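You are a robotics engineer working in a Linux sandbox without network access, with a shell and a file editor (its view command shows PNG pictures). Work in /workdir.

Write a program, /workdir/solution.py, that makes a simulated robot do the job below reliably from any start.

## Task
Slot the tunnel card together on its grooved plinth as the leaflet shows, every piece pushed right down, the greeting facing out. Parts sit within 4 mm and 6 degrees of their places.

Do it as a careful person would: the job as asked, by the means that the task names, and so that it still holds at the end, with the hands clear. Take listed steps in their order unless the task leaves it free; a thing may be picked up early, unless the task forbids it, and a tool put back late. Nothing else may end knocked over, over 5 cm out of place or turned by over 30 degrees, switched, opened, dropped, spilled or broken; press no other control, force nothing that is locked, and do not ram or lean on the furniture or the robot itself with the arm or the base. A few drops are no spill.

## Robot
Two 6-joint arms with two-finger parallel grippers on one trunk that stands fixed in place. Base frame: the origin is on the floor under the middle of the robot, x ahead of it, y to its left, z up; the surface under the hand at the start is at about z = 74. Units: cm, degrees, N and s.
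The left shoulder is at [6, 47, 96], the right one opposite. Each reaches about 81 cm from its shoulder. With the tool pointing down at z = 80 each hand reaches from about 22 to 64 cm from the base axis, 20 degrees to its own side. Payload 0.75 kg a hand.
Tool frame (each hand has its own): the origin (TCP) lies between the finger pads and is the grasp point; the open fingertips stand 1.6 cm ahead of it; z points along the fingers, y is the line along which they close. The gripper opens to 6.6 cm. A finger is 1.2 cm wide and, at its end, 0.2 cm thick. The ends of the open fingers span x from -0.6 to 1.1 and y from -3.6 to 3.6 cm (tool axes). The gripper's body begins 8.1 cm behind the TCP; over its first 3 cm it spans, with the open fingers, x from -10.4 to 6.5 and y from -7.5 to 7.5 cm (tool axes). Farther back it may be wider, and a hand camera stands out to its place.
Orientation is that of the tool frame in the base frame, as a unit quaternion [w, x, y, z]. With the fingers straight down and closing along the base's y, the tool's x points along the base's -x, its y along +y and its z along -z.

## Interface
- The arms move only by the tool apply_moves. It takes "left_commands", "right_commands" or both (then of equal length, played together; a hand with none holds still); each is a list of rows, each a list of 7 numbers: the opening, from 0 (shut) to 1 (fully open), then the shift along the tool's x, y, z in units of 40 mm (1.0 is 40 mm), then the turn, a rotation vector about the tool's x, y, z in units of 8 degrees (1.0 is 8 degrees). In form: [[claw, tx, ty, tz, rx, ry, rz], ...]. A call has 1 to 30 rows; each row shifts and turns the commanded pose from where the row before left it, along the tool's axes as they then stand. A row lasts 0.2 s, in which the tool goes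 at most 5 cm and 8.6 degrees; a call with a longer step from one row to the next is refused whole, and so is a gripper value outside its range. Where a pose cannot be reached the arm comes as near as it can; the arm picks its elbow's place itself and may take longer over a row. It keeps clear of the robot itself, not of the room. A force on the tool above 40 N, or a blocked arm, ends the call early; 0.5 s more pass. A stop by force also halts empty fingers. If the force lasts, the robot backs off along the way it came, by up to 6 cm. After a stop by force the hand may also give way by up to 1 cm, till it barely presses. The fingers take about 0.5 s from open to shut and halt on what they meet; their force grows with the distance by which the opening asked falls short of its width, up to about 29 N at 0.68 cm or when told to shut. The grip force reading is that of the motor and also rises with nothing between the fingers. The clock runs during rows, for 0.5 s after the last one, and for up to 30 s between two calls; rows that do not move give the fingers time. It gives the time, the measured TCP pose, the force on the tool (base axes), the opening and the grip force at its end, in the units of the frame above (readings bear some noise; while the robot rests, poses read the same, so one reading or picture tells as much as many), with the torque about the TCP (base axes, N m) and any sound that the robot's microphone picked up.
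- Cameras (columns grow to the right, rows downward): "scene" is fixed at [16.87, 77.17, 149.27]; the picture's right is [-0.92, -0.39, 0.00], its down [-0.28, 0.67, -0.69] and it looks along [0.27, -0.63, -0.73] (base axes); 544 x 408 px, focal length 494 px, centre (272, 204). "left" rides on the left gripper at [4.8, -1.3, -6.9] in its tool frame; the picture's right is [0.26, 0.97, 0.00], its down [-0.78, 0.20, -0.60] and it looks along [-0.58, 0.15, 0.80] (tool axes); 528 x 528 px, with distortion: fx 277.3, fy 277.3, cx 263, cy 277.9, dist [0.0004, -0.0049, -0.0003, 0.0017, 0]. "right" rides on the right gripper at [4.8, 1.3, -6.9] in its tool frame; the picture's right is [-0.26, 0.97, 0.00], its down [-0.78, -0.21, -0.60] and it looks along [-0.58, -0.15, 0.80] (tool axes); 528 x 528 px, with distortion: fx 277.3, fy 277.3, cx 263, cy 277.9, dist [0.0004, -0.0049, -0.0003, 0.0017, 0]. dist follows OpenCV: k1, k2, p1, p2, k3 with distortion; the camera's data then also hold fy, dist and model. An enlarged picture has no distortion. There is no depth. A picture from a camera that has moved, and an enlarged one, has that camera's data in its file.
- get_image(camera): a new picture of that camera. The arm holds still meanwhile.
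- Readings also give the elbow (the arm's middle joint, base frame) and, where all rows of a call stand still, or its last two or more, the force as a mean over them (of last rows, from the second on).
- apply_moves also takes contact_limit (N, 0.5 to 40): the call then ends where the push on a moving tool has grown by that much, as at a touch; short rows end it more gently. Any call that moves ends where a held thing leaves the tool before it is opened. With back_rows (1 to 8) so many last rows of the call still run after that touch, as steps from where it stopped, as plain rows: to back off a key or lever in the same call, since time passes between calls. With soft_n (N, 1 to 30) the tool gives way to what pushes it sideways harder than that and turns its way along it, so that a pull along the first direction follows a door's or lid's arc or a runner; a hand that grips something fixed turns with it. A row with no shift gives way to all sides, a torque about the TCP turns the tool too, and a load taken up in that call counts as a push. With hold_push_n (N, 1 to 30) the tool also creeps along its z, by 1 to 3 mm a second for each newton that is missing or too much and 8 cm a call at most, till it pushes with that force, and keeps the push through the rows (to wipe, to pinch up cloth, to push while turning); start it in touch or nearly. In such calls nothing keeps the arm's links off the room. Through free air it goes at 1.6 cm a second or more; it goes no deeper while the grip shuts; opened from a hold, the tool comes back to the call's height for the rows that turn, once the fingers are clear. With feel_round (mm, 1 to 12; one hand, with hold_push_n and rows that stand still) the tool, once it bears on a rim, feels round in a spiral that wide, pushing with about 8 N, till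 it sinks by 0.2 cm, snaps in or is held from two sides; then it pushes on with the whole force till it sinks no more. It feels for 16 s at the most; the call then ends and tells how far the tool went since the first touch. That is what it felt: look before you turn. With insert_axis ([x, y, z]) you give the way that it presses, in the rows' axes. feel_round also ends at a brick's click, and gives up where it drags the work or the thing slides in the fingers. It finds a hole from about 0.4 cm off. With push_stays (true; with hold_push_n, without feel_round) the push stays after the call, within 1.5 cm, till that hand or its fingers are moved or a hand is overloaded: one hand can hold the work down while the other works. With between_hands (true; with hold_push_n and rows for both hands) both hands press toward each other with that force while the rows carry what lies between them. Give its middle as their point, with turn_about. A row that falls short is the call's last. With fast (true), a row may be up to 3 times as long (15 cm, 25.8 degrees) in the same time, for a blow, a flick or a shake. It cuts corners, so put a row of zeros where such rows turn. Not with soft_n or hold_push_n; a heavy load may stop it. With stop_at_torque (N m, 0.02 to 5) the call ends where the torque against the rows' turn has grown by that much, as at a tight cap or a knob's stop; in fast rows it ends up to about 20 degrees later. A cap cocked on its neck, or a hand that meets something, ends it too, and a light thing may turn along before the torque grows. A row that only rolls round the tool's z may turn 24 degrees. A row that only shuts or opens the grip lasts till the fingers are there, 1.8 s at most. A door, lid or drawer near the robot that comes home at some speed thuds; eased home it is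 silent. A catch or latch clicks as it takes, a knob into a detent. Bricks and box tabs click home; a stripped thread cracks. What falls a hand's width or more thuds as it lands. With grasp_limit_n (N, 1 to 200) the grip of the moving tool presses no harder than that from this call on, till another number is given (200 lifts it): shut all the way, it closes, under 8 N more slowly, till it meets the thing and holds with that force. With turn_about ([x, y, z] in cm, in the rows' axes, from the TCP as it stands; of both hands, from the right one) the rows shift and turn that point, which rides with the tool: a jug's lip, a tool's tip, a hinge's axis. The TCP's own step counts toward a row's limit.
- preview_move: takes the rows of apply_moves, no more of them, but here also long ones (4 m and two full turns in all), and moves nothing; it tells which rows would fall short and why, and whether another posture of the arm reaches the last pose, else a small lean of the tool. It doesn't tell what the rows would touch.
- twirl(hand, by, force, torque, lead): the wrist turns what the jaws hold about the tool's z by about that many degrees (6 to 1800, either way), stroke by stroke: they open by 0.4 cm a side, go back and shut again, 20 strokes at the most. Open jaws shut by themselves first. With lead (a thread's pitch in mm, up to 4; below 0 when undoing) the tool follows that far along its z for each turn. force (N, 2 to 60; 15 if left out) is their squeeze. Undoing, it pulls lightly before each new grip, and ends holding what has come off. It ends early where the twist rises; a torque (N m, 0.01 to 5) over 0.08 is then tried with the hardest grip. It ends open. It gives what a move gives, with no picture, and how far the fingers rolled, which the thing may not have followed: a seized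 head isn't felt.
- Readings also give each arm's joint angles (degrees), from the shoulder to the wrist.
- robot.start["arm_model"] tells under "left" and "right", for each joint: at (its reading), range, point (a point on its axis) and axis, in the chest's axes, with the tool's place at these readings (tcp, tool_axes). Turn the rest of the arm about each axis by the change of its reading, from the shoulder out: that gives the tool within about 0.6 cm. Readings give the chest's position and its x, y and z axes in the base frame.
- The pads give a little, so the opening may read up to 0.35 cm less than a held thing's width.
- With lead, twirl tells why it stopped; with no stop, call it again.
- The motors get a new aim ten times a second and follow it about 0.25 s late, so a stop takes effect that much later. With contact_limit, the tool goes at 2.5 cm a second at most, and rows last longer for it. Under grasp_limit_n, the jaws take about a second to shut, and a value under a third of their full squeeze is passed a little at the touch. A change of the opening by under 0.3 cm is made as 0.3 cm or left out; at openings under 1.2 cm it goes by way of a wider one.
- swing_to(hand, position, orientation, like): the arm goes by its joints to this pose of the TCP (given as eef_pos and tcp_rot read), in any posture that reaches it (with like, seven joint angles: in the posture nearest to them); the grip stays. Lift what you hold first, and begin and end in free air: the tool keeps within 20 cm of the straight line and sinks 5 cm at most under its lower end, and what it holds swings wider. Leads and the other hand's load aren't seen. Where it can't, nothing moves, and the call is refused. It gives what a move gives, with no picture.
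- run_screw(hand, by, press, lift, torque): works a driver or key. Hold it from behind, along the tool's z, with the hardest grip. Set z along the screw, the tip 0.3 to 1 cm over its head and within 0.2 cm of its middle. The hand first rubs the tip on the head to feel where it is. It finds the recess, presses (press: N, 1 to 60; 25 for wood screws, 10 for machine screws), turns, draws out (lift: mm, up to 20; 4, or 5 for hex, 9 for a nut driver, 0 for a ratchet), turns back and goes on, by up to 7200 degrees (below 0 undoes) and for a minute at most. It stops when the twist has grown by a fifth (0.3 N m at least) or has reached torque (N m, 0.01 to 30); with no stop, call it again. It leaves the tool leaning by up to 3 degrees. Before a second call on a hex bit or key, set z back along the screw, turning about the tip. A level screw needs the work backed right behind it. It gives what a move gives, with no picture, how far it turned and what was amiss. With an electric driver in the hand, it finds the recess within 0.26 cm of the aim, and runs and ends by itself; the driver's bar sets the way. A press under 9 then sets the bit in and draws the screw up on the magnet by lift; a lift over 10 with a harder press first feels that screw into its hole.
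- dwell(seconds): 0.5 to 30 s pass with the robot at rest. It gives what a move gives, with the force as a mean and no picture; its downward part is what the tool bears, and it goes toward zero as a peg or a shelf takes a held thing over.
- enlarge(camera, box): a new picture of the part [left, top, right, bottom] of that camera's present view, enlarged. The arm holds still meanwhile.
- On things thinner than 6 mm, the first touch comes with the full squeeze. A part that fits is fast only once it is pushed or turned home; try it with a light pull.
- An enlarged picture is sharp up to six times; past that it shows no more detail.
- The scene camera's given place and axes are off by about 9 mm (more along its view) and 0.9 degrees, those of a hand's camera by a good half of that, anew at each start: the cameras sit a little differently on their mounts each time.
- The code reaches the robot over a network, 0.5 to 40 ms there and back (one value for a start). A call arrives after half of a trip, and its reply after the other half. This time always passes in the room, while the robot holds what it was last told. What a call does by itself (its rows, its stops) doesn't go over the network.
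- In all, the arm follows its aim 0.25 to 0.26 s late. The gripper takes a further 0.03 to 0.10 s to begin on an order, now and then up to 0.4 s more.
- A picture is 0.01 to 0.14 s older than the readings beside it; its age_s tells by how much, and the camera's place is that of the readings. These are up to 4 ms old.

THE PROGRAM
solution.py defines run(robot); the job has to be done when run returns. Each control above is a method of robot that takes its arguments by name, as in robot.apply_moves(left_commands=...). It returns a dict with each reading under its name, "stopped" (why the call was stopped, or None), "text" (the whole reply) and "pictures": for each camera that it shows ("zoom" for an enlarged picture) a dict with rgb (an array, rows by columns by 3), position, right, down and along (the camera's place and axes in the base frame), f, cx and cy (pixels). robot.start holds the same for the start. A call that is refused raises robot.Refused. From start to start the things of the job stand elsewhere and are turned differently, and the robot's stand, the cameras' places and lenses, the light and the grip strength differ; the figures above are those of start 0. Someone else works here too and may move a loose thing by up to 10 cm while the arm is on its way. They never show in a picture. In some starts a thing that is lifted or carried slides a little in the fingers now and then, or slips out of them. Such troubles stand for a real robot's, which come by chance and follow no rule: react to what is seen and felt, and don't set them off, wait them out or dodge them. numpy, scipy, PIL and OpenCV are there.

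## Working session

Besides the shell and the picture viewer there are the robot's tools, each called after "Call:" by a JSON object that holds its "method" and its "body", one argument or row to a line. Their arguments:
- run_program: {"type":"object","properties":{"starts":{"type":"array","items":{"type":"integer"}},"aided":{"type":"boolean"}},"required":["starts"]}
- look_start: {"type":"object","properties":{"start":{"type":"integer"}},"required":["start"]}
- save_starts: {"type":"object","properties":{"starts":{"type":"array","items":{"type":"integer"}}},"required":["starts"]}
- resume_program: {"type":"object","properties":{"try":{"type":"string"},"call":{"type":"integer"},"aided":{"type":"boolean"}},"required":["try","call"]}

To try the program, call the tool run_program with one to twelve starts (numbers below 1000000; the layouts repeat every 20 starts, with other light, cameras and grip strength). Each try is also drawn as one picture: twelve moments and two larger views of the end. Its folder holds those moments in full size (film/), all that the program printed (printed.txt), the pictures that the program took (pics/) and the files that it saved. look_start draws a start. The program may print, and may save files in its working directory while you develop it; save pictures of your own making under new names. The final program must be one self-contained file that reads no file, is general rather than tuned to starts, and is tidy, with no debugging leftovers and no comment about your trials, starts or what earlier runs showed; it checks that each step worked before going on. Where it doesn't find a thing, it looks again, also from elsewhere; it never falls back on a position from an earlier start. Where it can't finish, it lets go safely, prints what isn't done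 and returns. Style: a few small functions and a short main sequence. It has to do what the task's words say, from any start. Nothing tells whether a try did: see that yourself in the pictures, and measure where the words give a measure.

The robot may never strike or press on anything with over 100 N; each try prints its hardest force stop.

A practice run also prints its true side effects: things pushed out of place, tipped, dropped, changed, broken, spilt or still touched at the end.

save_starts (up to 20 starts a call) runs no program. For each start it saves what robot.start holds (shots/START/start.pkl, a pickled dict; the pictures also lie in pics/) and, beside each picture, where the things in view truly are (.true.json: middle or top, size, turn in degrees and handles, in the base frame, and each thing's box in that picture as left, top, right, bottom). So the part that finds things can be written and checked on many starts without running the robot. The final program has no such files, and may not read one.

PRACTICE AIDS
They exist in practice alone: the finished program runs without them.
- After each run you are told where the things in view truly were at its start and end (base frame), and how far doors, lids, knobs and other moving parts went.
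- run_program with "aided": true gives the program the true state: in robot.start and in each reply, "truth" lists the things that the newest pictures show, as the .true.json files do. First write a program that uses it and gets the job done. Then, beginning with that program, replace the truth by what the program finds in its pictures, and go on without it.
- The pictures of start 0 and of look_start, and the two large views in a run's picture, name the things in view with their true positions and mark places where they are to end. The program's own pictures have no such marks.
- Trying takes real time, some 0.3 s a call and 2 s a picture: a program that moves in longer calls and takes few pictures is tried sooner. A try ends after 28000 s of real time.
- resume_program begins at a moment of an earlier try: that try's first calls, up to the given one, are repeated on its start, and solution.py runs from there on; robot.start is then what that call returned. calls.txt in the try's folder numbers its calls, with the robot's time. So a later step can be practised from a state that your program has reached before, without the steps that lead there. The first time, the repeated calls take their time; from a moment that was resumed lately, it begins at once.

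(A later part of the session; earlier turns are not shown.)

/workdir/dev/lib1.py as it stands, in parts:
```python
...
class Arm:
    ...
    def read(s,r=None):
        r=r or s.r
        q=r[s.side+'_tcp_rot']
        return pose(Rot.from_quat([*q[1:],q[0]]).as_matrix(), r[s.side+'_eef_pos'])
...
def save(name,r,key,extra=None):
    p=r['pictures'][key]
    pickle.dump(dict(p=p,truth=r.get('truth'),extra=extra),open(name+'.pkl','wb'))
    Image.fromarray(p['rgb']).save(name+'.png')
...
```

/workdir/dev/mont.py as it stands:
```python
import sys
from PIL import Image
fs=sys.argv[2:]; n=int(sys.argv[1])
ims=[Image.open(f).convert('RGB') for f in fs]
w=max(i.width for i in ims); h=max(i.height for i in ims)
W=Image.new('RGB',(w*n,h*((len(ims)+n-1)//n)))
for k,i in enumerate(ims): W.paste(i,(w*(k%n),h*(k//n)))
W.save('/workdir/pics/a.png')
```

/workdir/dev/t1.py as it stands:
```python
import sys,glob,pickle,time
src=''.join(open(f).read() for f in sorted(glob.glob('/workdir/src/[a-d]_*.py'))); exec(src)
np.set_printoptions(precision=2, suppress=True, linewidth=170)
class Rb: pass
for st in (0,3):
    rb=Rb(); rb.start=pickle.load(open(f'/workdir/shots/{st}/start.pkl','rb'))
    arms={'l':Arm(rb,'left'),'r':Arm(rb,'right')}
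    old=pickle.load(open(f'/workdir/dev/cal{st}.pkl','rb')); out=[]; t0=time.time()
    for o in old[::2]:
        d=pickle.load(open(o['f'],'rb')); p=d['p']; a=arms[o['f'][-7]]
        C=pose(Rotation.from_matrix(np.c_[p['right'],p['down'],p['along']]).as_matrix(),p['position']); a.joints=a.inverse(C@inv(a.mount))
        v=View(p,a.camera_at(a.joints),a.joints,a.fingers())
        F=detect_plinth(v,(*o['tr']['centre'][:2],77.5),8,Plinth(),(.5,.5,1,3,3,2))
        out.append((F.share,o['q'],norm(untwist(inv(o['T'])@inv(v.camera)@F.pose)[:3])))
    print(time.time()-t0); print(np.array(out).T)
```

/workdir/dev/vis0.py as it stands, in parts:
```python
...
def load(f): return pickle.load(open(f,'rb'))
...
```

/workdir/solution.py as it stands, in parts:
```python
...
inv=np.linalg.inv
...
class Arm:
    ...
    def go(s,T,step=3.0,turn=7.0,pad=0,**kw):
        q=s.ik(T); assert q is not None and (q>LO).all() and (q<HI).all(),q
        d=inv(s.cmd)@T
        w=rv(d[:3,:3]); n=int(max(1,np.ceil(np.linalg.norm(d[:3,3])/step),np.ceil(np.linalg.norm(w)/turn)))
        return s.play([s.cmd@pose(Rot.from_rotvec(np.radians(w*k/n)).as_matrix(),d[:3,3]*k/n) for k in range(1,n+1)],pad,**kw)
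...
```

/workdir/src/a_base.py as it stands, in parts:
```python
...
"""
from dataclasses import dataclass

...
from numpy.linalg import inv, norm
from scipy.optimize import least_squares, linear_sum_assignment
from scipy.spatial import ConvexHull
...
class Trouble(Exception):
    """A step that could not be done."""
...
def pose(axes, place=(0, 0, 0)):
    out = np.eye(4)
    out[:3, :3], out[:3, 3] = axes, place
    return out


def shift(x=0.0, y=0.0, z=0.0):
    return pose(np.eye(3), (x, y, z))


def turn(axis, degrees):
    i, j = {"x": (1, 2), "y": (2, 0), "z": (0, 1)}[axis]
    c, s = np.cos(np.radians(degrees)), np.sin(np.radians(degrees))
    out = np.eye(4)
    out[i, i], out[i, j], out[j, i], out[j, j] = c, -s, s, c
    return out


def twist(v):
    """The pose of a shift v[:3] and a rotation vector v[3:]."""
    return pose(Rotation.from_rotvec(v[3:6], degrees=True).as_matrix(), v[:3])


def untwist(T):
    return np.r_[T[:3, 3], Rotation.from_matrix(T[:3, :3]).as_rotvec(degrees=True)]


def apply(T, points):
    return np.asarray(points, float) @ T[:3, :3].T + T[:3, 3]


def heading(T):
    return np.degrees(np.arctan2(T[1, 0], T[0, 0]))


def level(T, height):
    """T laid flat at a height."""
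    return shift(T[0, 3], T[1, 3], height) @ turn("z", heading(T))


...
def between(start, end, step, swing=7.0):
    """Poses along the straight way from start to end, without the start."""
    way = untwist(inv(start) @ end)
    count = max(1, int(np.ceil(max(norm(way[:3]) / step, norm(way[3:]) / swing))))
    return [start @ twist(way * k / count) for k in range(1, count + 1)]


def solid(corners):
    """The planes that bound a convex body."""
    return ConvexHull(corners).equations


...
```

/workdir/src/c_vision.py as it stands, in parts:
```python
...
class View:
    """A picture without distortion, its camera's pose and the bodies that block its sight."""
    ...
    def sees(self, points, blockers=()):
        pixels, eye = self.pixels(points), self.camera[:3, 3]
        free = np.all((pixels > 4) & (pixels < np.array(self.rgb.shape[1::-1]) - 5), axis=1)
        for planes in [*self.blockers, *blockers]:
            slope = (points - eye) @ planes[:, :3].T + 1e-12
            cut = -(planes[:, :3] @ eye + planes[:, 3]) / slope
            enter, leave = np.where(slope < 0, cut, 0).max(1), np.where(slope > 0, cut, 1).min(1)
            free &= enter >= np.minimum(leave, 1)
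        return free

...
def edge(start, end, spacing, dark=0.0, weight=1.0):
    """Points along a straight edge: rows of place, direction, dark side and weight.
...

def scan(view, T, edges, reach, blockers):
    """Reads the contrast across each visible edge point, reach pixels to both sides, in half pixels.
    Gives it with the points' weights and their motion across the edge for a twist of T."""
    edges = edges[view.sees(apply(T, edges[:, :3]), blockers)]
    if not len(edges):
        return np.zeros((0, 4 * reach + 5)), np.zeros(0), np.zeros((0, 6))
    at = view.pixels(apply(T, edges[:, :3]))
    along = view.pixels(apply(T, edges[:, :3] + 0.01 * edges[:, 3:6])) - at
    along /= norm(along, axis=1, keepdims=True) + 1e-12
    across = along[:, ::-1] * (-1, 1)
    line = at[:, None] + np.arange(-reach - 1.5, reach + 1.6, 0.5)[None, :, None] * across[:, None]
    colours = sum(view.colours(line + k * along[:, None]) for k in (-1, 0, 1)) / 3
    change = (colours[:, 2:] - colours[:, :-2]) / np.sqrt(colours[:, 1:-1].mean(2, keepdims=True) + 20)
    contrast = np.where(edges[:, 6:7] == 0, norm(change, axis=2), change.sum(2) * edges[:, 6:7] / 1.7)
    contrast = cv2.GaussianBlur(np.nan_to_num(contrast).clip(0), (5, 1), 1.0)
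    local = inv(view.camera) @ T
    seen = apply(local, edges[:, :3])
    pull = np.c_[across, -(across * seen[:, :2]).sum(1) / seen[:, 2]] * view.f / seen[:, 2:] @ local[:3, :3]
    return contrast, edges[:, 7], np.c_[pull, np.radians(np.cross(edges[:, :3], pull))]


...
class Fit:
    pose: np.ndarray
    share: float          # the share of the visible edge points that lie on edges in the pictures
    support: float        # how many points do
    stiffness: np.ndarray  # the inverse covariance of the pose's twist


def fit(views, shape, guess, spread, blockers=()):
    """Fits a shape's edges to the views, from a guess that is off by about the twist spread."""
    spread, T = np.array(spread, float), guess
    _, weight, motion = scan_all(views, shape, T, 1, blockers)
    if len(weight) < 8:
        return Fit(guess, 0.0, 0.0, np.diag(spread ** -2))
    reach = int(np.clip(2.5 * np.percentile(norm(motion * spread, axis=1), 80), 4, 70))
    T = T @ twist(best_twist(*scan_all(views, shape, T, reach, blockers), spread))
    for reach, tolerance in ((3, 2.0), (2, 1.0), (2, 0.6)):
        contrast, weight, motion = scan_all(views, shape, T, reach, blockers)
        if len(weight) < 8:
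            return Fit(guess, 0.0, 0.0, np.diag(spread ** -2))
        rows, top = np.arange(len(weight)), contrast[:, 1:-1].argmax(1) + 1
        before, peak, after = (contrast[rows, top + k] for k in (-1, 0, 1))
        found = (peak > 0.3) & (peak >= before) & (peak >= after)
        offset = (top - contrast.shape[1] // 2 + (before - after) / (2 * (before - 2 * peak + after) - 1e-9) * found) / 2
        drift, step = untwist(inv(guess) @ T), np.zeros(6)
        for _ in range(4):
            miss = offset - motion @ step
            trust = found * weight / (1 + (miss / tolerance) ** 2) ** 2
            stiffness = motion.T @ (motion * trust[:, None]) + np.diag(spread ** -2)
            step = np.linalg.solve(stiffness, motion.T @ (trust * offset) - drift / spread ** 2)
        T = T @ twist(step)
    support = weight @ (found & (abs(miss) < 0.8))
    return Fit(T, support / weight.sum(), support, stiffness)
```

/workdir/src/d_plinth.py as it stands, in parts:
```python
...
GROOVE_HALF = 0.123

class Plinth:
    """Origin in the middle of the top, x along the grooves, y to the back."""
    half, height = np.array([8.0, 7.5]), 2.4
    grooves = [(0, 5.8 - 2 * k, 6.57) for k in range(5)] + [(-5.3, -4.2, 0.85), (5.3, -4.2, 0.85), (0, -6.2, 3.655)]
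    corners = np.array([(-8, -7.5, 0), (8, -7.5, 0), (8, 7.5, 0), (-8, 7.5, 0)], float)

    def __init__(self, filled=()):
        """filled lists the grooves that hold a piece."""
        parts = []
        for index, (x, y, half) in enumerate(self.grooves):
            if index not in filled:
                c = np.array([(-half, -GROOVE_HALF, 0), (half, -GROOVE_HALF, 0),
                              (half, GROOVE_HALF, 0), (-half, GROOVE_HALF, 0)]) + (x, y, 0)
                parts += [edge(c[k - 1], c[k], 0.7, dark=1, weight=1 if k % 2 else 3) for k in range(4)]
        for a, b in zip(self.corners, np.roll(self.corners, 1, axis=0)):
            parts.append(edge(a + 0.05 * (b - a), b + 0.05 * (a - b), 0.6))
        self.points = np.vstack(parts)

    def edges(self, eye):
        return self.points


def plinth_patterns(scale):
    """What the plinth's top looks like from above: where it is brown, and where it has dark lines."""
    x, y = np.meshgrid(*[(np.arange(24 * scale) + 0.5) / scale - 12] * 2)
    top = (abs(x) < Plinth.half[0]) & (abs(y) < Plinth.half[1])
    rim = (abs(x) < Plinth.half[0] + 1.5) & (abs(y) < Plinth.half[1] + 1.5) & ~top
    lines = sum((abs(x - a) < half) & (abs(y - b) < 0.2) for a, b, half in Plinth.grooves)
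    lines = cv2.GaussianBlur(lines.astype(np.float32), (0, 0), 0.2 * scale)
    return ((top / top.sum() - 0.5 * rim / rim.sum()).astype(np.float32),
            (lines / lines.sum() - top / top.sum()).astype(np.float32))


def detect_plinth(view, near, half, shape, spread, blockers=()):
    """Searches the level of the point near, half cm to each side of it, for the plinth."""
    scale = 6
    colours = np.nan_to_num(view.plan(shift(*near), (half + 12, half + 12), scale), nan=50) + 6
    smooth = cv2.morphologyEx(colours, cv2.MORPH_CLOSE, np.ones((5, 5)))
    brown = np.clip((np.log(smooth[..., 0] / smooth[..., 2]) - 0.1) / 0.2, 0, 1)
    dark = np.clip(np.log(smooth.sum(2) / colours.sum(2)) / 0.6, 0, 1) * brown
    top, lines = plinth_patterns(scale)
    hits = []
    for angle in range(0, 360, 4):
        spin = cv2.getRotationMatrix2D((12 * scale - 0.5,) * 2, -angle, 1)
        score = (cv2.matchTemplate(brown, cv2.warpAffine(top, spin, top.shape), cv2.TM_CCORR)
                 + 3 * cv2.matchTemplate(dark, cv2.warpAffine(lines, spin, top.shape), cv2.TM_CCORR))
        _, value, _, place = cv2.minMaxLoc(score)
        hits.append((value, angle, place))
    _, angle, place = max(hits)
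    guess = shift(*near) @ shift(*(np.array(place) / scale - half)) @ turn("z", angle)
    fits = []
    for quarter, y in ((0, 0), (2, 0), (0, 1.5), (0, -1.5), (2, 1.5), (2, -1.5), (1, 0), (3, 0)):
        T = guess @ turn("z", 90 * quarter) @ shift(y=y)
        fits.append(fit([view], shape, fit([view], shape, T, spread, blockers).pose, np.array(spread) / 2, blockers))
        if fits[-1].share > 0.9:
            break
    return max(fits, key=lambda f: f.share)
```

View /workdir/pics/a.png

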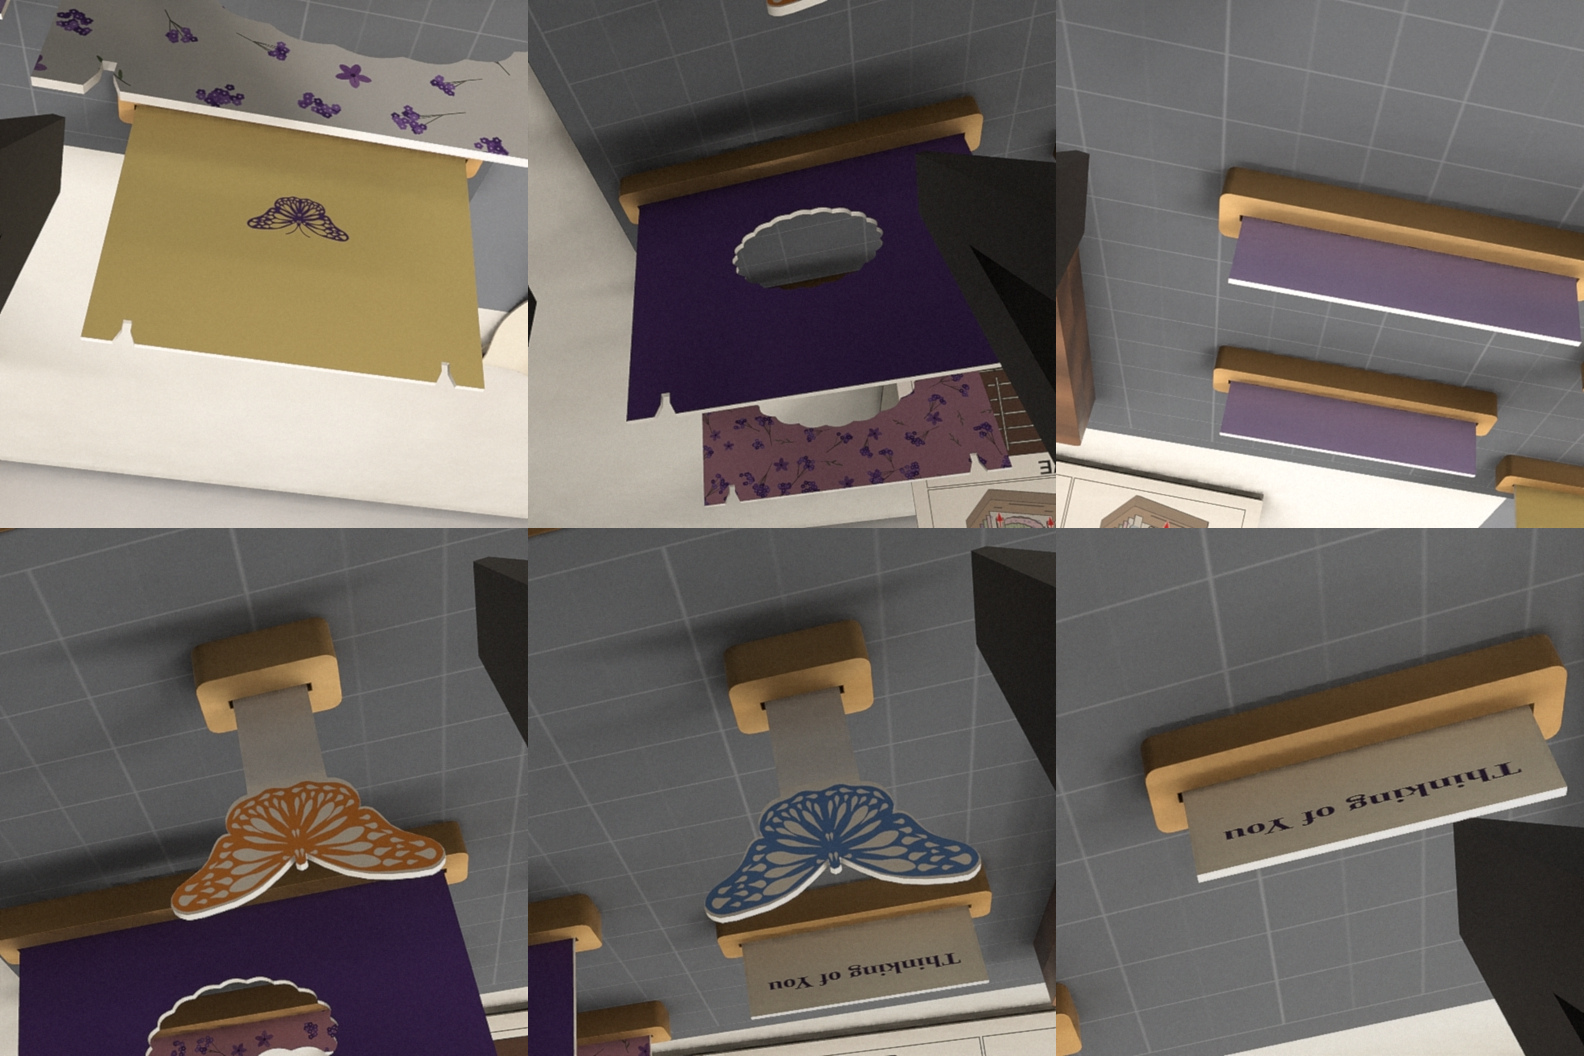

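```bash
cd /workdir; python3 - <<'E'
import re
s=open('src/c_vision.py').read()
s=s.replace('''def scan(view, T, edges, reach, blockers):''','''class Slab:
    """A flat body: its outline, counter-clockwise, is drawn out from z = low to z = high."""

    def __init__(self, outline, low, high, spacing=0.5, marks=()):
        self.outline, self.low, self.high = np.array(outline, float), low, high
        ring = np.c_[self.outline, np.zeros(len(outline))]
        self.rim = np.vstack([edge(a, b, spacing) for a, b in zip(ring, np.roll(ring, -1, axis=0))])
        self.marks = np.vstack([np.zeros((0, 8)), *marks])
        self.corners = np.vstack([ring + (0, 0, low), ring + (0, 0, high)])

    def edges(self, eye):
        """The edge points that face an eye."""
        near, far = (self.high, self.low) if eye[2] > (self.low + self.high) / 2 else (self.low, self.high)
        sight = eye - self.rim[:, :3]
        facing = (sight[:, 0] * self.rim[:, 4] - sight[:, 1] * self.rim[:, 3]) / norm(sight, axis=1) > 0.1
        rise = np.eye(8)[2]
        return np.vstack([self.rim + near * rise, self.rim[facing] + far * rise, self.marks])

    def body(self, T):
        return solid(apply(T, self.corners))


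def rounded(half_x, half_y, radius):
    return [(sx * (half_x - radius) + radius * np.cos(a), sy * (half_y - radius) + radius * np.sin(a))
            for quarter, (sx, sy) in enumerate(((1, 1), (-1, 1), (-1, -1), (1, -1)))
            for a in np.radians(90 * quarter + np.array([0, 45, 90]))]


def scan(view, T, edges, reach, blockers):''')
s=s.replace('''    share: float          # the share of the visible edge points that lie on edges in the pictures
    support: float        # how many points do
''','''    share: float           # the share of the visible edge points that lie on edges in the pictures
    least: float           # that share for the way of moving in which it is least
''')
s=s.replace('''    support = weight @ (found & (abs(miss) < 0.8))
    return Fit(T, support / weight.sum(), support, stiffness)''','''    agreed = weight * (found & (abs(miss) < 0.8))
    told, possible = (motion.T @ (motion * w[:, None]) + np.diag(spread ** -2) for w in (agreed, weight))
    return Fit(T, agreed.sum() / weight.sum(), eigh(told, possible, eigvals_only=True)[0], stiffness)''')
open('src/c_vision.py','w').write(s)
s=open('src/a_base.py').read()
s=s.replace("from scipy.optimize","from scipy.linalg import eigh\nfrom scipy.optimize")
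open('src/a_base.py','w').write(s)
s=open('src/d_plinth.py').read()
a=s.index('class Plinth'); b=s.index('def plinth_patterns')
s=s[:a]+'''class Plinth(Slab):
    """Origin in the middle of the top, x along the grooves, y to the back."""
    half, height = np.array([8.0, 7.5]), 2.4
    grooves = [(0, 5.8 - 2 * k, 6.57) for k in range(5)] + [(-5.3, -4.2, 0.85), (5.3, -4.2, 0.85), (0, -6.2, 3.655)]

    def __init__(self, filled=()):
        """filled lists the grooves that hold a piece."""
        marks = []
        for index, (x, y, half) in enumerate(self.grooves):
            if index not in filled:
                c = np.array([(-half, -GROOVE_HALF, 0), (half, -GROOVE_HALF, 0),
                              (half, GROOVE_HALF, 0), (-half, GROOVE_HALF, 0)]) + (x, y, 0)
                marks += [edge(c[k - 1], c[k], 0.7, dark=1, weight=1 if k % 2 else 3) for k in range(4)]
        super().__init__(rounded(*self.half, 0.4), -self.height, 0.0, 0.7, marks)


'''+s[b:]
s=s.replace("if fits[-1].share > 0.9:","if fits[-1].least > 0.65:").replace("key=lambda f: f.share","key=lambda f: f.share + f.least")
open('src/d_plinth.py','w').write(s)
E
sed -i 's/out.append((F.share,/out.append((F.share,F.least,/' dev/t1.py; python3 dev/t1.py; python3 - <<'E'
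import json,glob
print({tuple(t['foot_top_z']) for f in glob.glob('/workdir/shots/*/pics/*scene.true.json') for t in json.load(open(f))['things'] if 'plinth' in t['name']})
print({t['name'] for f in glob.glob('/workdir/shots/*/pics/*.true.json') for t in json.load(open(f))['things']})
E
```

```text
31.43193483352661
[[0.67 0.99 0.63 0.95 0.95 0.74 0.99 0.95 0.99 0.99 0.99 0.96 0.98 0.98 0.98 0.97 0.99 0.99 0.99 0.98 0.99 0.97 0.38 1.   0.39 0.99 0.96 0.99 0.97 0.98 0.98 0.98 0.97
  0.96 0.99 0.96]
 [0.19 0.94 0.26 0.86 0.84 0.07 0.93 0.66 0.92 0.89 0.89 0.78 0.89 0.9  0.85 0.84 0.94 0.82 0.95 0.87 0.88 0.84 0.21 0.97 0.14 0.93 0.71 0.92 0.84 0.85 0.87 0.93 0.88
  0.86 0.95 0.82]
 [0.99 1.   0.97 0.85 0.92 0.92 0.98 0.95 1.   0.92 0.99 0.99 0.98 0.99 0.98 0.98 0.99 0.81 1.   0.98 1.   0.95 0.31 1.   0.24 1.   0.84 1.   0.96 0.98 0.99 0.9  1.
  0.99 1.   1.  ]
 [1.63 0.05 2.54 0.04 0.04 0.75 0.04 0.04 0.06 0.04 0.05 0.04 0.04 0.04 0.04 0.04 0.05 0.04 0.03 0.04 0.04 0.04 2.93 0.05 2.21 0.04 0.04 0.08 0.04 0.08 0.09 0.03 0.04
  0.04 0.03 0.05]]
26.477947473526
[[0.96 0.77 0.75 1.   0.98 0.95 0.93 0.95 0.93 0.96 0.99 0.99 0.98 0.98 0.99 0.98 0.97 0.98 0.97 0.96 0.97 0.97 0.94 0.96 0.99 0.94 0.98 0.95 0.99 0.98 0.88 0.98 0.97
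  0.94 0.89 0.93]
 [0.73 0.21 0.28 0.98 0.89 0.88 0.44 0.82 0.69 0.76 0.91 0.9  0.88 0.89 0.89 0.76 0.86 0.86 0.85 0.87 0.78 0.88 0.88 0.87 0.91 0.83 0.7  0.85 0.89 0.93 0.67 0.89 0.9
  0.78 0.82 0.69]
 [0.64 0.99 0.98 0.78 0.94 0.76 0.46 0.9  0.9  0.98 0.99 1.   0.99 0.98 0.99 0.86 0.98 0.47 0.99 0.98 0.91 0.98 0.77 1.   1.   0.98 0.66 0.71 0.99 0.94 0.85 1.   1.
  0.99 1.   0.97]
 [0.04 0.78 3.62 0.04 0.04 0.04 0.32 0.04 0.04 0.04 0.04 0.04 0.04 0.04 0.04 0.04 0.04 3.08 0.03 0.04 0.04 0.05 0.04 0.04 0.05 0.06 0.15 0.05 0.04 0.04 0.06 0.04 0.04
  0.04 0.05 0.05]]
{(75.1, 77.5)}
{'white frame', 'blue card butterfly', 'grey project board', 'grooved plinth', 'purple frame', 'green frame', 'pink frame', 'orange card butterfly', 'greeting plaque', 'tunnel card leaflet', 'yellow back panel', 'slotted strip'}
```

```bash
cd /workdir; R=runs/006_start0; python3 dev/mont.py 2 $R/grip_a_g.png $R/grip_b_g.png $R/grip_a2_g.png $R/grip_b2_g.png; python3 -c "
from PIL import Image
im=Image.open('/workdir/pics/a.png'); print(im.size); im.thumbnail((1400,1400)); im.save('/workdir/pics/a.png')"
```

```text
(1056, 1056)
```

View /workdir/pics/a.png

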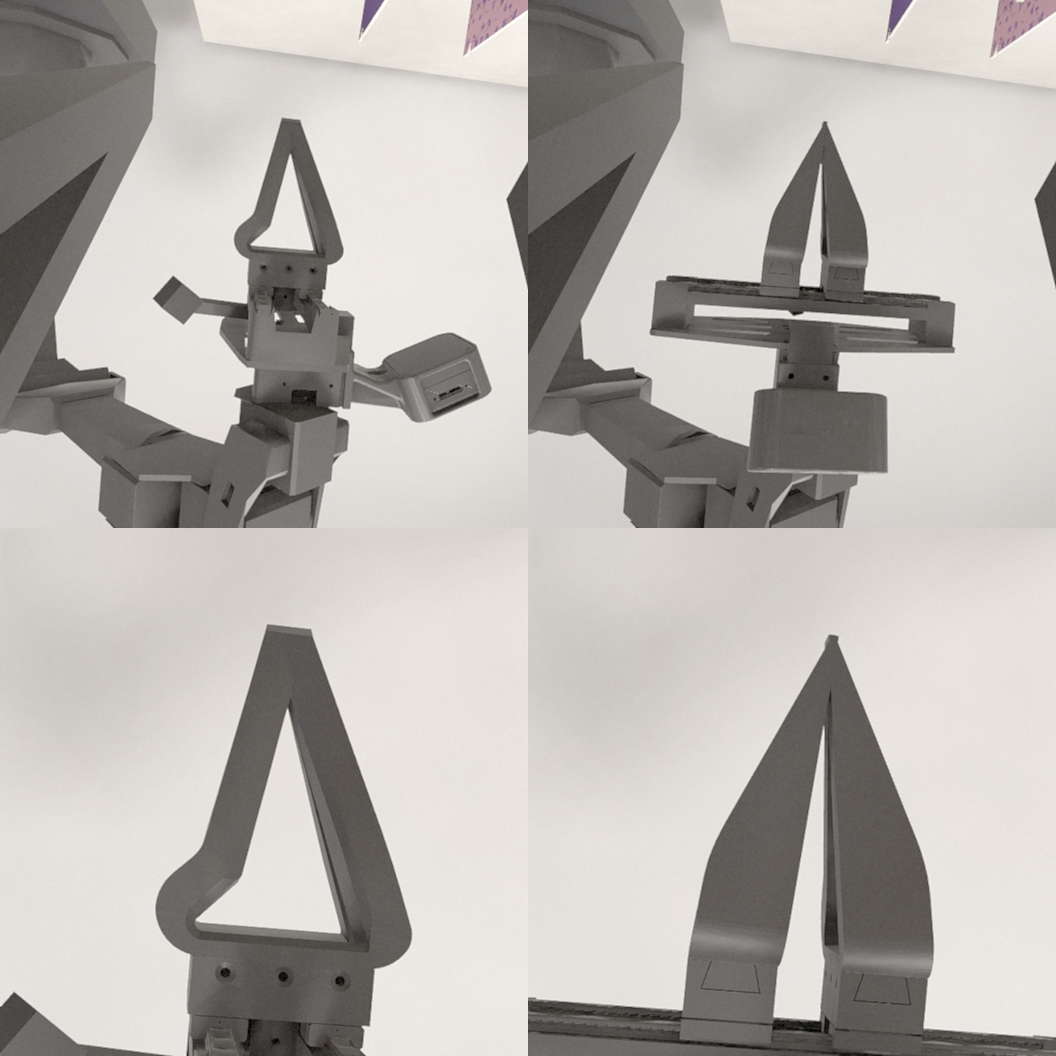

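```bash
cd /workdir; cat > src/b_arm.py <<'E'


# ---------------------------------------------------------------- the arms

ELBOW, FOREARM, HAND = np.array([5.95, 0, 30.0]), 30.0, 19.98
JOINT_LOW = np.array([-170, -99, 25, -150, 12, -168])
JOINT_HIGH = np.array([170, 67, 172, 150, 121, 168])
CAMERA_TWIST = {"left": (4.763, -1.269, -6.9, -31.16, -23.98, 72.4),
                "right": (4.763, 1.269, -6.9, -25.69, -33.35, 100.77)}
FULL_OPENING, TIP = 6.6, 1.6
DOWN = turn("y", 180)

FINGER = Body([(x, y, z) for z, xs, ys in ((TIP, (-0.65, 0.7), (0, 0.2)), (-3.7, (-2.3, 2.2), (0.2, 2.7)),
                                           (-5.7, (-3.1, 3.2), (0.3, 3.0)), (-8.1, (-2.3, 2.3), (0.3, 2.9)))
               for x in xs for y in ys])
RAIL = block((-3.0, -7.5, -12.0), (3.5, 7.5, -8.1))
HOUSING = block((-10.4, -2.5, -14.0), (-3.0, 2.5, -8.5))
CAMERA_CASE = block((3.6, -2.8, -9.2), (6.6, 2.8, -6.2))
WRIST = block((-3.5, -3.5, -23.0), (3.5, 3.5, -12.0))
LINK = block((-3.5, -3.5, -3.0), (3.5, 3.5, FOREARM))


class Arm:
    """One arm. Its poses are true ones: the readings put right by self.errors, which holds
    the twist of its stand, the offsets of its six joints and the twist of its camera."""

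    def __init__(self, robot, side):
        self.robot, self.side, self.sign = robot, side, 1 if side == "right" else -1
        model = robot.start["arm_model"][side]
        self.shoulder = np.add(model["point"][1], np.round(robot.start["chest position"], 1))
        self.lens = robot.start["pictures"][side]
        self.mount = twist(np.array(CAMERA_TWIST[side]))
        self.errors = np.zeros(18)
        self.take(robot.start)
        self.aim, self.opening = self.joints, self.width

    def elbow(self, q):
        return shift(*self.shoulder) @ turn("z", self.sign * q[0]) @ turn("y", q[1]) @ shift(*ELBOW) @ turn("y", q[2])

    def forward(self, q):
        wrist = turn("z", self.sign * q[3]) @ turn("y", q[4]) @ turn("z", self.sign * q[5])
        return self.elbow(q) @ shift(z=FOREARM) @ wrist @ shift(z=HAND)

    def inverse(self, T):
        w = apply(T, (0, 0, -HAND)) - self.shoulder
        upper, crank = norm(ELBOW), np.degrees(np.arctan2(ELBOW[0], ELBOW[2]))
        bend = np.arccos(np.clip((w @ w - upper ** 2 - FOREARM ** 2) / (2 * upper * FOREARM), -1, 1))
        swing = np.degrees(np.arctan2(w[1], w[0]))
        lean = np.degrees(np.arctan2(norm(w[:2]), w[2])
                          - np.arctan2(FOREARM * np.sin(bend), upper + FOREARM * np.cos(bend)))
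        W = (turn("z", swing) @ turn("y", lean + np.degrees(bend))).T @ T
        roll, pitch, spin = np.degrees([np.arctan2(W[1, 2], W[0, 2]), np.arccos(np.clip(W[2, 2], -1, 1)),
                                        np.arctan2(W[2, 1], -W[2, 0])])
        return np.array([self.sign * swing, lean - crank, np.degrees(bend) + crank,
                         self.sign * roll, pitch, self.sign * spin])

    def tool_at(self, q, errors=None):
        errors = self.errors if errors is None else errors
        return twist(errors[:6]) @ self.forward(q + errors[6:12])

    def camera_at(self, q, errors=None):
        errors = self.errors if errors is None else errors
        return self.tool_at(q, errors) @ self.mount @ twist(errors[12:])

    def joints_for(self, T):
        return self.inverse(inv(twist(self.errors[:6])) @ T) - self.errors[6:12]

    def slack(self, q):
        """How many degrees these joints are from the nearest limit."""
        return min((q - JOINT_LOW).min(), (JOINT_HIGH - q).min())

    @property
    def tool(self):
        return self.tool_at(self.joints)

    def fingers(self, T, opening):
        return [FINGER.at(T @ np.diag([1, side, 1, 1]) @ shift(y=max(opening, 0) / 2)) for side in (1, -1)]

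    def bodies(self, q, opening):
        T = self.tool_at(q)
        return [*self.fingers(T, opening), *(part.at(T) for part in (RAIL, HOUSING, CAMERA_CASE, WRIST)),
                LINK.at(self.elbow(q))]

    def take(self, reply):
        """Keeps a reply's readings."""
        w, x, y, z = reply[self.side + "_tcp_rot"]
        self.joints = self.inverse(pose(Rotation.from_quat((x, y, z, w)).as_matrix(), reply[self.side + "_eef_pos"]))
        self.width = reply[self.side + "_width"]
        self.force = np.array(reply[self.side + "_wrist_force"])
        self.reply = reply

    def play(self, aims, **options):
        """Runs through joint aims, one a row. Tells whether it got through without a stop."""
        rows, last = [], self.forward(self.aim)
        for aim in aims:
            for T in between(last, self.forward(aim), 4.8, 8.4):
                way, last = untwist(inv(last) @ T), T
                rows.append([min(1.0, self.opening / FULL_OPENING), *(way[:3] / 4).tolist(), *(way[3:] / 8).tolist()])
        for first in range(0, len(rows), 30):
            reply = self.robot.apply_moves(**{self.side + "_commands": rows[first:first + 30]}, **options)
            self.take(reply)
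            if reply["stopped"]:
                print("stopped:", reply["stopped"])
                self.aim = self.joints
                return False
        self.aim = aims[-1]
        return True

    def line(self, *poses, step=2.0):
        """Joint aims through poses on straight lines, by step cm a row."""
        aims, last = [], self.tool_at(self.aim)
        for goal in poses:
            aims += [self.joints_for(T) for T in between(last, goal, step)]
            last = goal
        if min(map(self.slack, aims)) < -4:
            raise Trouble(f"the {self.side} arm does not reach {last[:3, 3].round(1)}")
        return aims

    def grip(self, opening):
        self.opening = opening
        self.play([self.aim] * 2)

    def look(self, points=None, margin=1.0):
        """An enlarged picture that holds these points, as far as the camera sees them."""
        size, f = self.lens["rgb"].shape[0], self.lens["f"]
        box = [0, 0, size, size]
        if points is not None:
            seen = apply(inv(self.camera_at(self.joints)), points)
            depth = np.maximum(seen[:, 2:], 2.0)
            pixels = np.clip(f * seen[:, :2] / depth + (self.lens["cx"], self.lens["cy"]), 0, size)
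            half = int(np.clip(np.ptp(pixels, axis=0).max() / 2 + margin * f / np.median(depth), size / 12, size / 2))
            middle = np.clip((pixels.min(0) + pixels.max(0)) / 2, half, size - half).astype(int)
            box = np.r_[middle - half, middle + half].tolist()
        picture = self.robot.enlarge(camera=self.side, box=box)["pictures"]["zoom"]
        axes = Rotation.from_matrix(np.c_[picture["right"], picture["down"], picture["along"]]).as_matrix()
        self.joints = self.inverse(pose(axes, picture["position"]) @ inv(self.mount))
        return View(picture, self.camera_at(self.joints), self.joints, self.fingers(self.tool, self.width))
E
python3 - <<'E'
s=open('/workdir/src/a_base.py').read()
a=s.index('def solid')
s=s[:a]+'''class Body:
    """A convex body: its corners and the planes that bound it."""

    def __init__(self, corners, planes=None):
        self.corners = np.array(corners, float)
        if planes is None:
            planes = np.unique(ConvexHull(self.corners).equations.round(6), axis=0)
        self.planes = planes

    def at(self, T):
        return Body(apply(T, self.corners), self.planes @ inv(T))

    def distance(self, points):
        return (points @ self.planes[:, :3].T + self.planes[:, 3]).max(1).min(initial=99.0)

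    def hides(self, eye, points):
        slope = (points - eye) @ self.planes[:, :3].T + 1e-12
        cut = -(self.planes[:, :3] @ eye + self.planes[:, 3]) / slope
        return np.where(slope < 0, cut, 0).max(1) < np.where(slope > 0, cut, 1).min(1).clip(max=1)

    def cloud(self):
        """Points spread through the body."""
        first, second = np.triu_indices(len(self.corners))
        return (self.corners[first] + self.corners[second]) / 2


def block(low, high):
    return Body([(x, y, z) for x in (low[0], high[0]) for y in (low[1], high[1]) for z in (low[2], high[2])])
'''
open('/workdir/src/a_base.py','w').write(s)
s=open('/workdir/src/c_vision.py').read()
a=s.index("        for planes in [*self.blockers"); b=s.index("        return free")
s=s[:a]+'''        for body in [*self.blockers, *blockers]:
            free &= ~body.hides(eye, points)
'''+s[b:]
s=s.replace('''        self.corners = np.vstack([ring + (0, 0, low), ring + (0, 0, high)])
''','''        self.body = Body(np.vstack([ring + (0, 0, low), ring + (0, 0, high)]))
''').replace('''
    def body(self, T):
        return solid(apply(T, self.corners))
''','')
open('/workdir/src/c_vision.py','w').write(s)
E
cat > src/f_cell.py <<'E'


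# ---------------------------------------------------------------- the work place

BOARD_TOP, PLINTH_TOP, CARD_TOP = 75.1, 77.5, 86.5
SIGHT = 18.0


class Cell:
    """The arms and what is known of the things round them."""

    def __init__(self, robot):
        self.robot = robot
        self.arms = [Arm(robot, "left"), Arm(robot, "right")]
        self.plinth = self.board = None
        self.pieces = []

    def other(self, arm):
        return self.arms[arm is self.arms[0]]

    def obstacles(self, arm, without=()):
        """Points on all that an arm must keep clear of."""
        other = self.other(arm)
        points = [body.cloud() for body in other.bodies(other.joints, other.opening)]
        y, z = (grid.ravel() for grid in np.meshgrid(np.arange(-60, 61, 4), np.arange(0, 28, 4)))
        if self.board is None:
            points.append(np.c_[62 + z / 4, y, BOARD_TOP + z])
        return np.vstack(points)

    def clearance(self, arm, q, points, opening=None):
        bodies = arm.bodies(q, arm.opening if opening is None else opening)
        floor = CARD_TOP + 2 if self.board is None else BOARD_TOP
        return min(min(body.distance(points), body.corners[:, 2].min() - floor) for body in bodies)

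    def travel(self, arm, goal):
        """Goes by the joints to the joints goal, higher up where the direct way is not clear."""
        points, start = self.obstacles(arm), arm.aim
        needed = min(1.5, self.clearance(arm, start, points) - 0.2, self.clearance(arm, goal, points) - 0.2)

        def raised(q, height):
            return arm.joints_for(shift(z=height) @ arm.tool_at(q))

        ways = [[], [raised(start, 6)], [raised(goal, 6)], [raised(start, 6), raised(goal, 6)],
                [raised(start, 14), raised(goal, 14)], [raised(start, 10), HOME, raised(goal, 10)]]
        for way in ways:
            stops = [start, *way, goal]
            aims = [q for a, b in zip(stops, stops[1:]) for q in np.linspace(a, b, 2 + int(abs(b - a).max() / 4))[1:]]
            if all(arm.slack(q) > -4 and self.clearance(arm, q, points) > needed for q in aims):
                if not arm.play(aims):
                    raise Trouble(f"the {arm.side} arm was stopped on its way")
                return
        raise Trouble(f"no clear way for the {arm.side} arm")

    def viewpoints(self, arm, target, sights):
        """Joints that point the camera at a target, for rows of bearing, elevation, distance and roll."""
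        points, found = self.obstacles(arm), []
        for bearing, elevation, distance, roll in sights:
            camera = (shift(*target) @ turn("z", bearing - 90) @ turn("x", -90 - elevation) @ shift(z=-distance)
                      @ turn("z", roll) @ turn("x", -SIGHT))
            q = arm.joints_for(camera @ inv(arm.mount @ twist(arm.errors[12:])))
            if arm.slack(q) > 5 and self.clearance(arm, q, points) > 2:
                found.append(q)
        return found


HOME = np.array([25.0, -15, 95, 0, 95, 25])


# ---------------------------------------------------------------- finding the plinth, and the arms' errors by it

ERROR_SPREAD = np.array([0.7, 0.7, 0.7, 0.4, 0.4, 0.4, 1, 1, 1, 2.5, 2.5, 2.5, 0.35, 0.35, 0.35, 0.5, 0.5, 0.5])
MODEL_NOISE = np.diag(np.array([0.025, 0.025, 0.025, 0.05, 0.05, 0.05]) ** 2)


def search_plinth(cell, arm):
    """Looks over the table from one place after another till the plinth is seen."""
    for x, y in ((42, 5), (42, -10), (42, 20), (32, 0), (50, 0), (40, -25), (40, 35)):
        near = (x, y, PLINTH_TOP)
        sights = itertools.product(range(-60, 61, 20), (60, 70, 50), (36, 30), (180, 150, 210))
        for q in sorted(cell.viewpoints(arm, near, sights), key=lambda q: norm(q - arm.aim))[:1]:
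            cell.travel(arm, q)
            found = detect_plinth(arm.look(), near, 22, Plinth(), (0.7, 0.7, 1.5, 3, 3, 2))
            if found.least > 0.55:
                return found.pose
    raise Trouble("the plinth was not found")


def solve_errors(sightings, plinth):
    """Fits the errors of the arms and the plinth's place to sightings of the plinth.
    Gives the plinth's pose and the sightings that agree."""
    arms = list(dict.fromkeys(arm for arm, *_ in sightings))
    whitening = [np.linalg.cholesky(inv(inv(stiffness) + MODEL_NOISE)).T for *_, stiffness in sightings]

    def misses(v):
        T, errors = shift(*v[:3]) @ turn("z", v[3]), dict(zip(arms, v[4:].reshape(-1, 18)))
        return np.array([W @ untwist(inv(arm.camera_at(q, errors[arm]) @ seen) @ T)
                         for (arm, q, seen, _), W in zip(sightings, whitening)])

    def residuals(v, trust):
        prior = v[4:] / np.tile(ERROR_SPREAD, len(arms))
        return np.r_[(misses(v) * trust[:, None]).ravel(), prior, (v[2] - PLINTH_TOP) / 0.3]

    v, trust = np.r_[plinth[:3, 3], heading(plinth), *(arm.errors for arm in arms)], np.ones(len(sightings))
    for _ in range(4):
        v = least_squares(residuals, v, method="lm", xtol=1e-4, ftol=1e-4, args=(trust,)).x
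        size = norm(misses(v), axis=1)
        trust = 1 / np.sqrt(1 + (size / 4) ** 4)
        if size.max() < 4:
            break
    for arm, errors in zip(arms, v[4:].reshape(-1, 18)):
        arm.errors = errors
    print("cal", size.round(1))
    return shift(*v[:3]) @ turn("z", v[3]), [s for s, miss in zip(sightings, size) if miss < 7]


def varied_viewpoints(cell, arm, count, rng):
    """Views of the plinth in postures that differ as much as may be, in an order that is short to go."""
    sights = rng.uniform((-120, 40, 22, 0), (120, 85, 34, 360), (1500, 4))
    free, chosen = np.array(cell.viewpoints(arm, cell.plinth[:3, 3], sights)), []
    free = free[(abs(free[:, 3]) < 110) & (abs(free[:, 5]) < 130)]
    gaps = norm(free - arm.aim, axis=1)
    for _ in range(count):
        chosen.append(free[gaps.argmax()])
        gaps = np.minimum(gaps, norm((free - chosen[-1]) * (3, 2, 1.5, 1, 1.5, 0.7), axis=1))
    order = [arm.aim]
    while chosen:
        order.append(chosen.pop(np.argmin([abs(q - order[-1]).max() for q in chosen])))
    return order[1:]


def calibrate(cell):
    """Measures the errors of both arms from many views of the plinth."""
    rng, shape, sightings = np.random.default_rng(1), Plinth(), []
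    for arm in cell.arms:
        arm.grip(0)
        cell.travel(arm, HOME)
    for arm in cell.arms:
        if cell.plinth is None:
            cell.plinth = level(search_plinth(cell, arm), PLINTH_TOP)
        own = []
        for q in varied_viewpoints(cell, arm, 14, rng):
            cell.travel(arm, q)
            view = arm.look(apply(cell.plinth, shape.body.corners), 1.0 if len(own) > 3 else 3.0)
            found = fit([view], shape, cell.plinth, (0.3, 0.3, 0.4, 0.7, 0.7, 0.7))
            if found.least < 0.6:
                found = detect_plinth(view, cell.plinth[:3, 3], 12, shape, (0.5, 0.5, 1, 3, 3, 2))
            print(arm.side, q.round(), round(found.share, 2), round(found.least, 2))
            if found.least > 0.6:
                own.append((arm, view.joints, inv(view.camera) @ found.pose, found.stiffness))
                cell.plinth, _ = solve_errors(sightings + own, cell.plinth)
        sightings += own
        cell.travel(arm, HOME)
    cell.sightings = sightings
E
sed -i 's/^from dataclasses import dataclass/import itertools\nfrom dataclasses import dataclass/' src/a_base.py
cat > dev/devlib.py <<'E'


# ---- dev only
import os, pickle, time, sys
from PIL import Image
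np.set_printoptions(precision=2, suppress=True, linewidth=170)
class Proxy:
    def __init__(s, robot, n=0): s._r=robot; s.n=n; s.start=robot.start; s.Refused=robot.Refused; s.truth=robot.start.get('truth')
    def __getattr__(s, name):
        f=getattr(s._r,name)
        def call(**kw):
            r=f(**kw); s.n+=1
            if r.get('truth'): s.truth=r['truth']
            return r
        return call
def freeze(o):
    if isinstance(o,(list,tuple)): return type(o)(freeze(x) for x in o)
    if isinstance(o,dict): return {k:freeze(v) for k,v in o.items()}
    if isinstance(o,Proxy): return None
    if isinstance(o,Arm): return ('@arm',o.side)
    if type(o).__name__ in ('View','Body','Piece','Fit'): return ('@obj',type(o).__name__,freeze({k:v for k,v in o.__dict__.items() if k not in('kind',)}))
    return o
def thaw(o,cell=None):
    if isinstance(o,tuple) and len(o) and isinstance(o[0],str):
        if o[0]=='@arm': return cell.arms[o[1]=='right']
        if o[0]=='@obj':
            c=globals()[o[1]]; x=c.__new__(c); x.__dict__.update(thaw(o[2],cell))
            if o[1]=='Piece': x.kind=KINDS[PIECES[x.name][0]]
            return x
    if isinstance(o,(list,tuple)): return type(o)(thaw(x,cell) for x in o)
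    if isinstance(o,dict): return {k:thaw(v,cell) for k,v in o.items()}
    return o
def checkpoint(cell,name):
    d=dict(n=cell.robot.n,cell=freeze({k:v for k,v in cell.__dict__.items() if k!='arms'}),arms=[freeze(a.__dict__) for a in cell.arms])
    pickle.dump(d,open(f'ck_{name}.pkl','wb')); print('CHECKPOINT',name,cell.robot.n)
def restore(robot,path):
    d=pickle.load(open(path,'rb')); cell=Cell.__new__(Cell); cell.arms=[Arm.__new__(Arm),Arm.__new__(Arm)]
    for a,x in zip(cell.arms,d['arms']): a.__dict__.update(thaw(x,cell))
    cell.__dict__.update(thaw(d['cell'],cell))
    cell.robot=Proxy(robot,d['n']) if robot else None
    for a in cell.arms: a.robot=cell.robot
    return cell
def keep(name,view):
    pickle.dump(freeze(view),open(name+'.pkl','wb')); Image.fromarray(view.rgb.astype('uint8')).save(name+'.png')
def load(path): return thaw(pickle.load(open(path,'rb')))
def draw(view,items,name,blockers=(),k=2):
    im=cv2.resize(view.rgb.astype('uint8'),None,fx=k,fy=k,interpolation=cv2.INTER_CUBIC)
    for shape,T in items:
        e=shape.edges(apply(inv(T),view.camera[:3,3])); P=apply(T,e[:,:3]); ok=view.sees(P,blockers)
        for p in (view.pixels(P)[ok]+.5)*k-.5: cv2.circle(im,tuple(int(round(c*16)) for c in p),14,(0,255,0),-1,cv2.LINE_AA,4)
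    Image.fromarray(im).save(name)
def true(cell,name,k=0):
    return [t for t in cell.robot.truth if name in t['name']][k]
E
cat > dev/build.sh <<'E'
#!/bin/bash
cd /workdir; if [ -n "$1" ]; then cat $(ls src/*.py | grep -v z_main) dev/devlib.py dev/$1.py > solution.py; else cat src/*.py > solution.py; fi; python3 -m py_compile solution.py && wc -l solution.py
E
chmod +x dev/build.sh
cat > dev/off.py <<'E'
import glob
exec(''.join(open(f).read() for f in sorted(glob.glob('/workdir/src/*.py')))+open('/workdir/dev/devlib.py').read())
E
cat > dev/x1.py <<'E'
def run(robot):
    t=time.time()
    cell=Cell(Proxy(robot)); calibrate(cell)
    for a in cell.arms: print(a.errors)
    print(cell.plinth[:3,3],heading(cell.plinth),time.time()-t, os.getcwd(), os.path.exists('/workdir/dev/off.py'))
    checkpoint(cell,'cal')
E
dev/build.sh x1
cat > dev/t2.py <<'E'
exec(open('/workdir/dev/off.py').read())
class Rb: pass
rb=Rb(); rb.start=pickle.load(open('/workdir/shots/0/start.pkl','rb'))
cell=Cell(rb); cell.plinth=shift(43,11,77.5)
for a in cell.arms:
    print(a.joints, a.tool_at(HOME)); a.joints=a.aim=HOME
for a in cell.arms:
    t=time.time(); print(np.array(varied_viewpoints(cell,a,14,np.random.default_rng(1))),time.time()-t)
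    print(len(cell.viewpoints(a,(42,5,77.5),itertools.product(range(-60, 61, 20), (60, 70, 50), (36, 30), (180, 150, 210)))))
E
python3 dev/t2.py
```

```text
656 solution.py
[50.36  8.64 75.04 -0.03 96.89 50.36] [[ -1.     0.     0.08  32.53]
 [ -0.     1.    -0.04  34.63]
 [ -0.08  -0.04  -1.   111.82]
 [  0.     0.     0.     1.  ]]
[50.13  6.83 80.24 -0.03 93.5  50.13] [[ -1.    -0.     0.08  32.53]
 [  0.     1.     0.04 -34.63]
 [ -0.08   0.04  -1.   111.82]
 [  0.     0.     0.     1.  ]]
[[  39.39   50.75   35.36   11.54  102.59   77.52]
 [  73.27   45.04   45.63  -29.53   98.69  111.69]
 [  63.64   16.88   80.69  -17.8    71.82  122.13]
 [  35.13   12.36  103.35   21.73   42.71  128.8 ]
 [   3.47    2.59  126.75   71.16   52.98   99.91]
 [  22.55  -16.12  151.16   97.1    32.32   -2.67]
 [  43.07   36.41   58.51   -0.93   90.31  -48.07]
 [  75.54   55.59   35.56  -41.72  114.99  -15.59]
 [  72.9    16.89   91.62  -43.54   73.93  -85.22]
 [  49.63    6.78  113.26  -21.04   32.47 -128.73]
 [  23.75   16.3    87.47   19.61   69.05 -118.23]
 [  61.31   52.04   35.56  -29.41  102.52 -126.81]
 [  71.24  -14.31  146.72  -94.01   31.79  -99.74]
 [  66.88   -3.6   121.36  -34.87   38.46  127.25]] 1.1179959774017334
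89
[[  50.87   18.34   93.74   20.89   39.28  -10.32]
 [  59.26   31.93   57.48   -7.35   73.15  -48.39]
 [  39.62   45.45   44.45   27.59   82.28  -43.05]
 [  28.4    36.27   74.57   59.72   70.85   19.7 ]
 [  28.9    50.44   45.52   55.39   79.9    85.94]
 [  49.66   31.2    73.4    25.8    46.     93.96]
 [  55.73   49.71   30.05    6.58   77.41  129.03]
 [  73.75   26.24   80.27  -28.04   46.04  114.13]
 [  72.05   42.48   46.98  -20.84   79.31   23.67]
 [  75.35   25.29   86.64  -46.3    52.11  -32.41]
 [  88.02   49.44   50.67  -57.61   84.65  -63.07]
 [  60.27   49.37   30.31  -10.86   81.28 -115.13]
 [  59.35   28.23   74.85  -11.84   44.56 -129.48]
 [  42.09   15.07  107.46   74.2    24.31  101.29]] 0.6309537887573242
44
```

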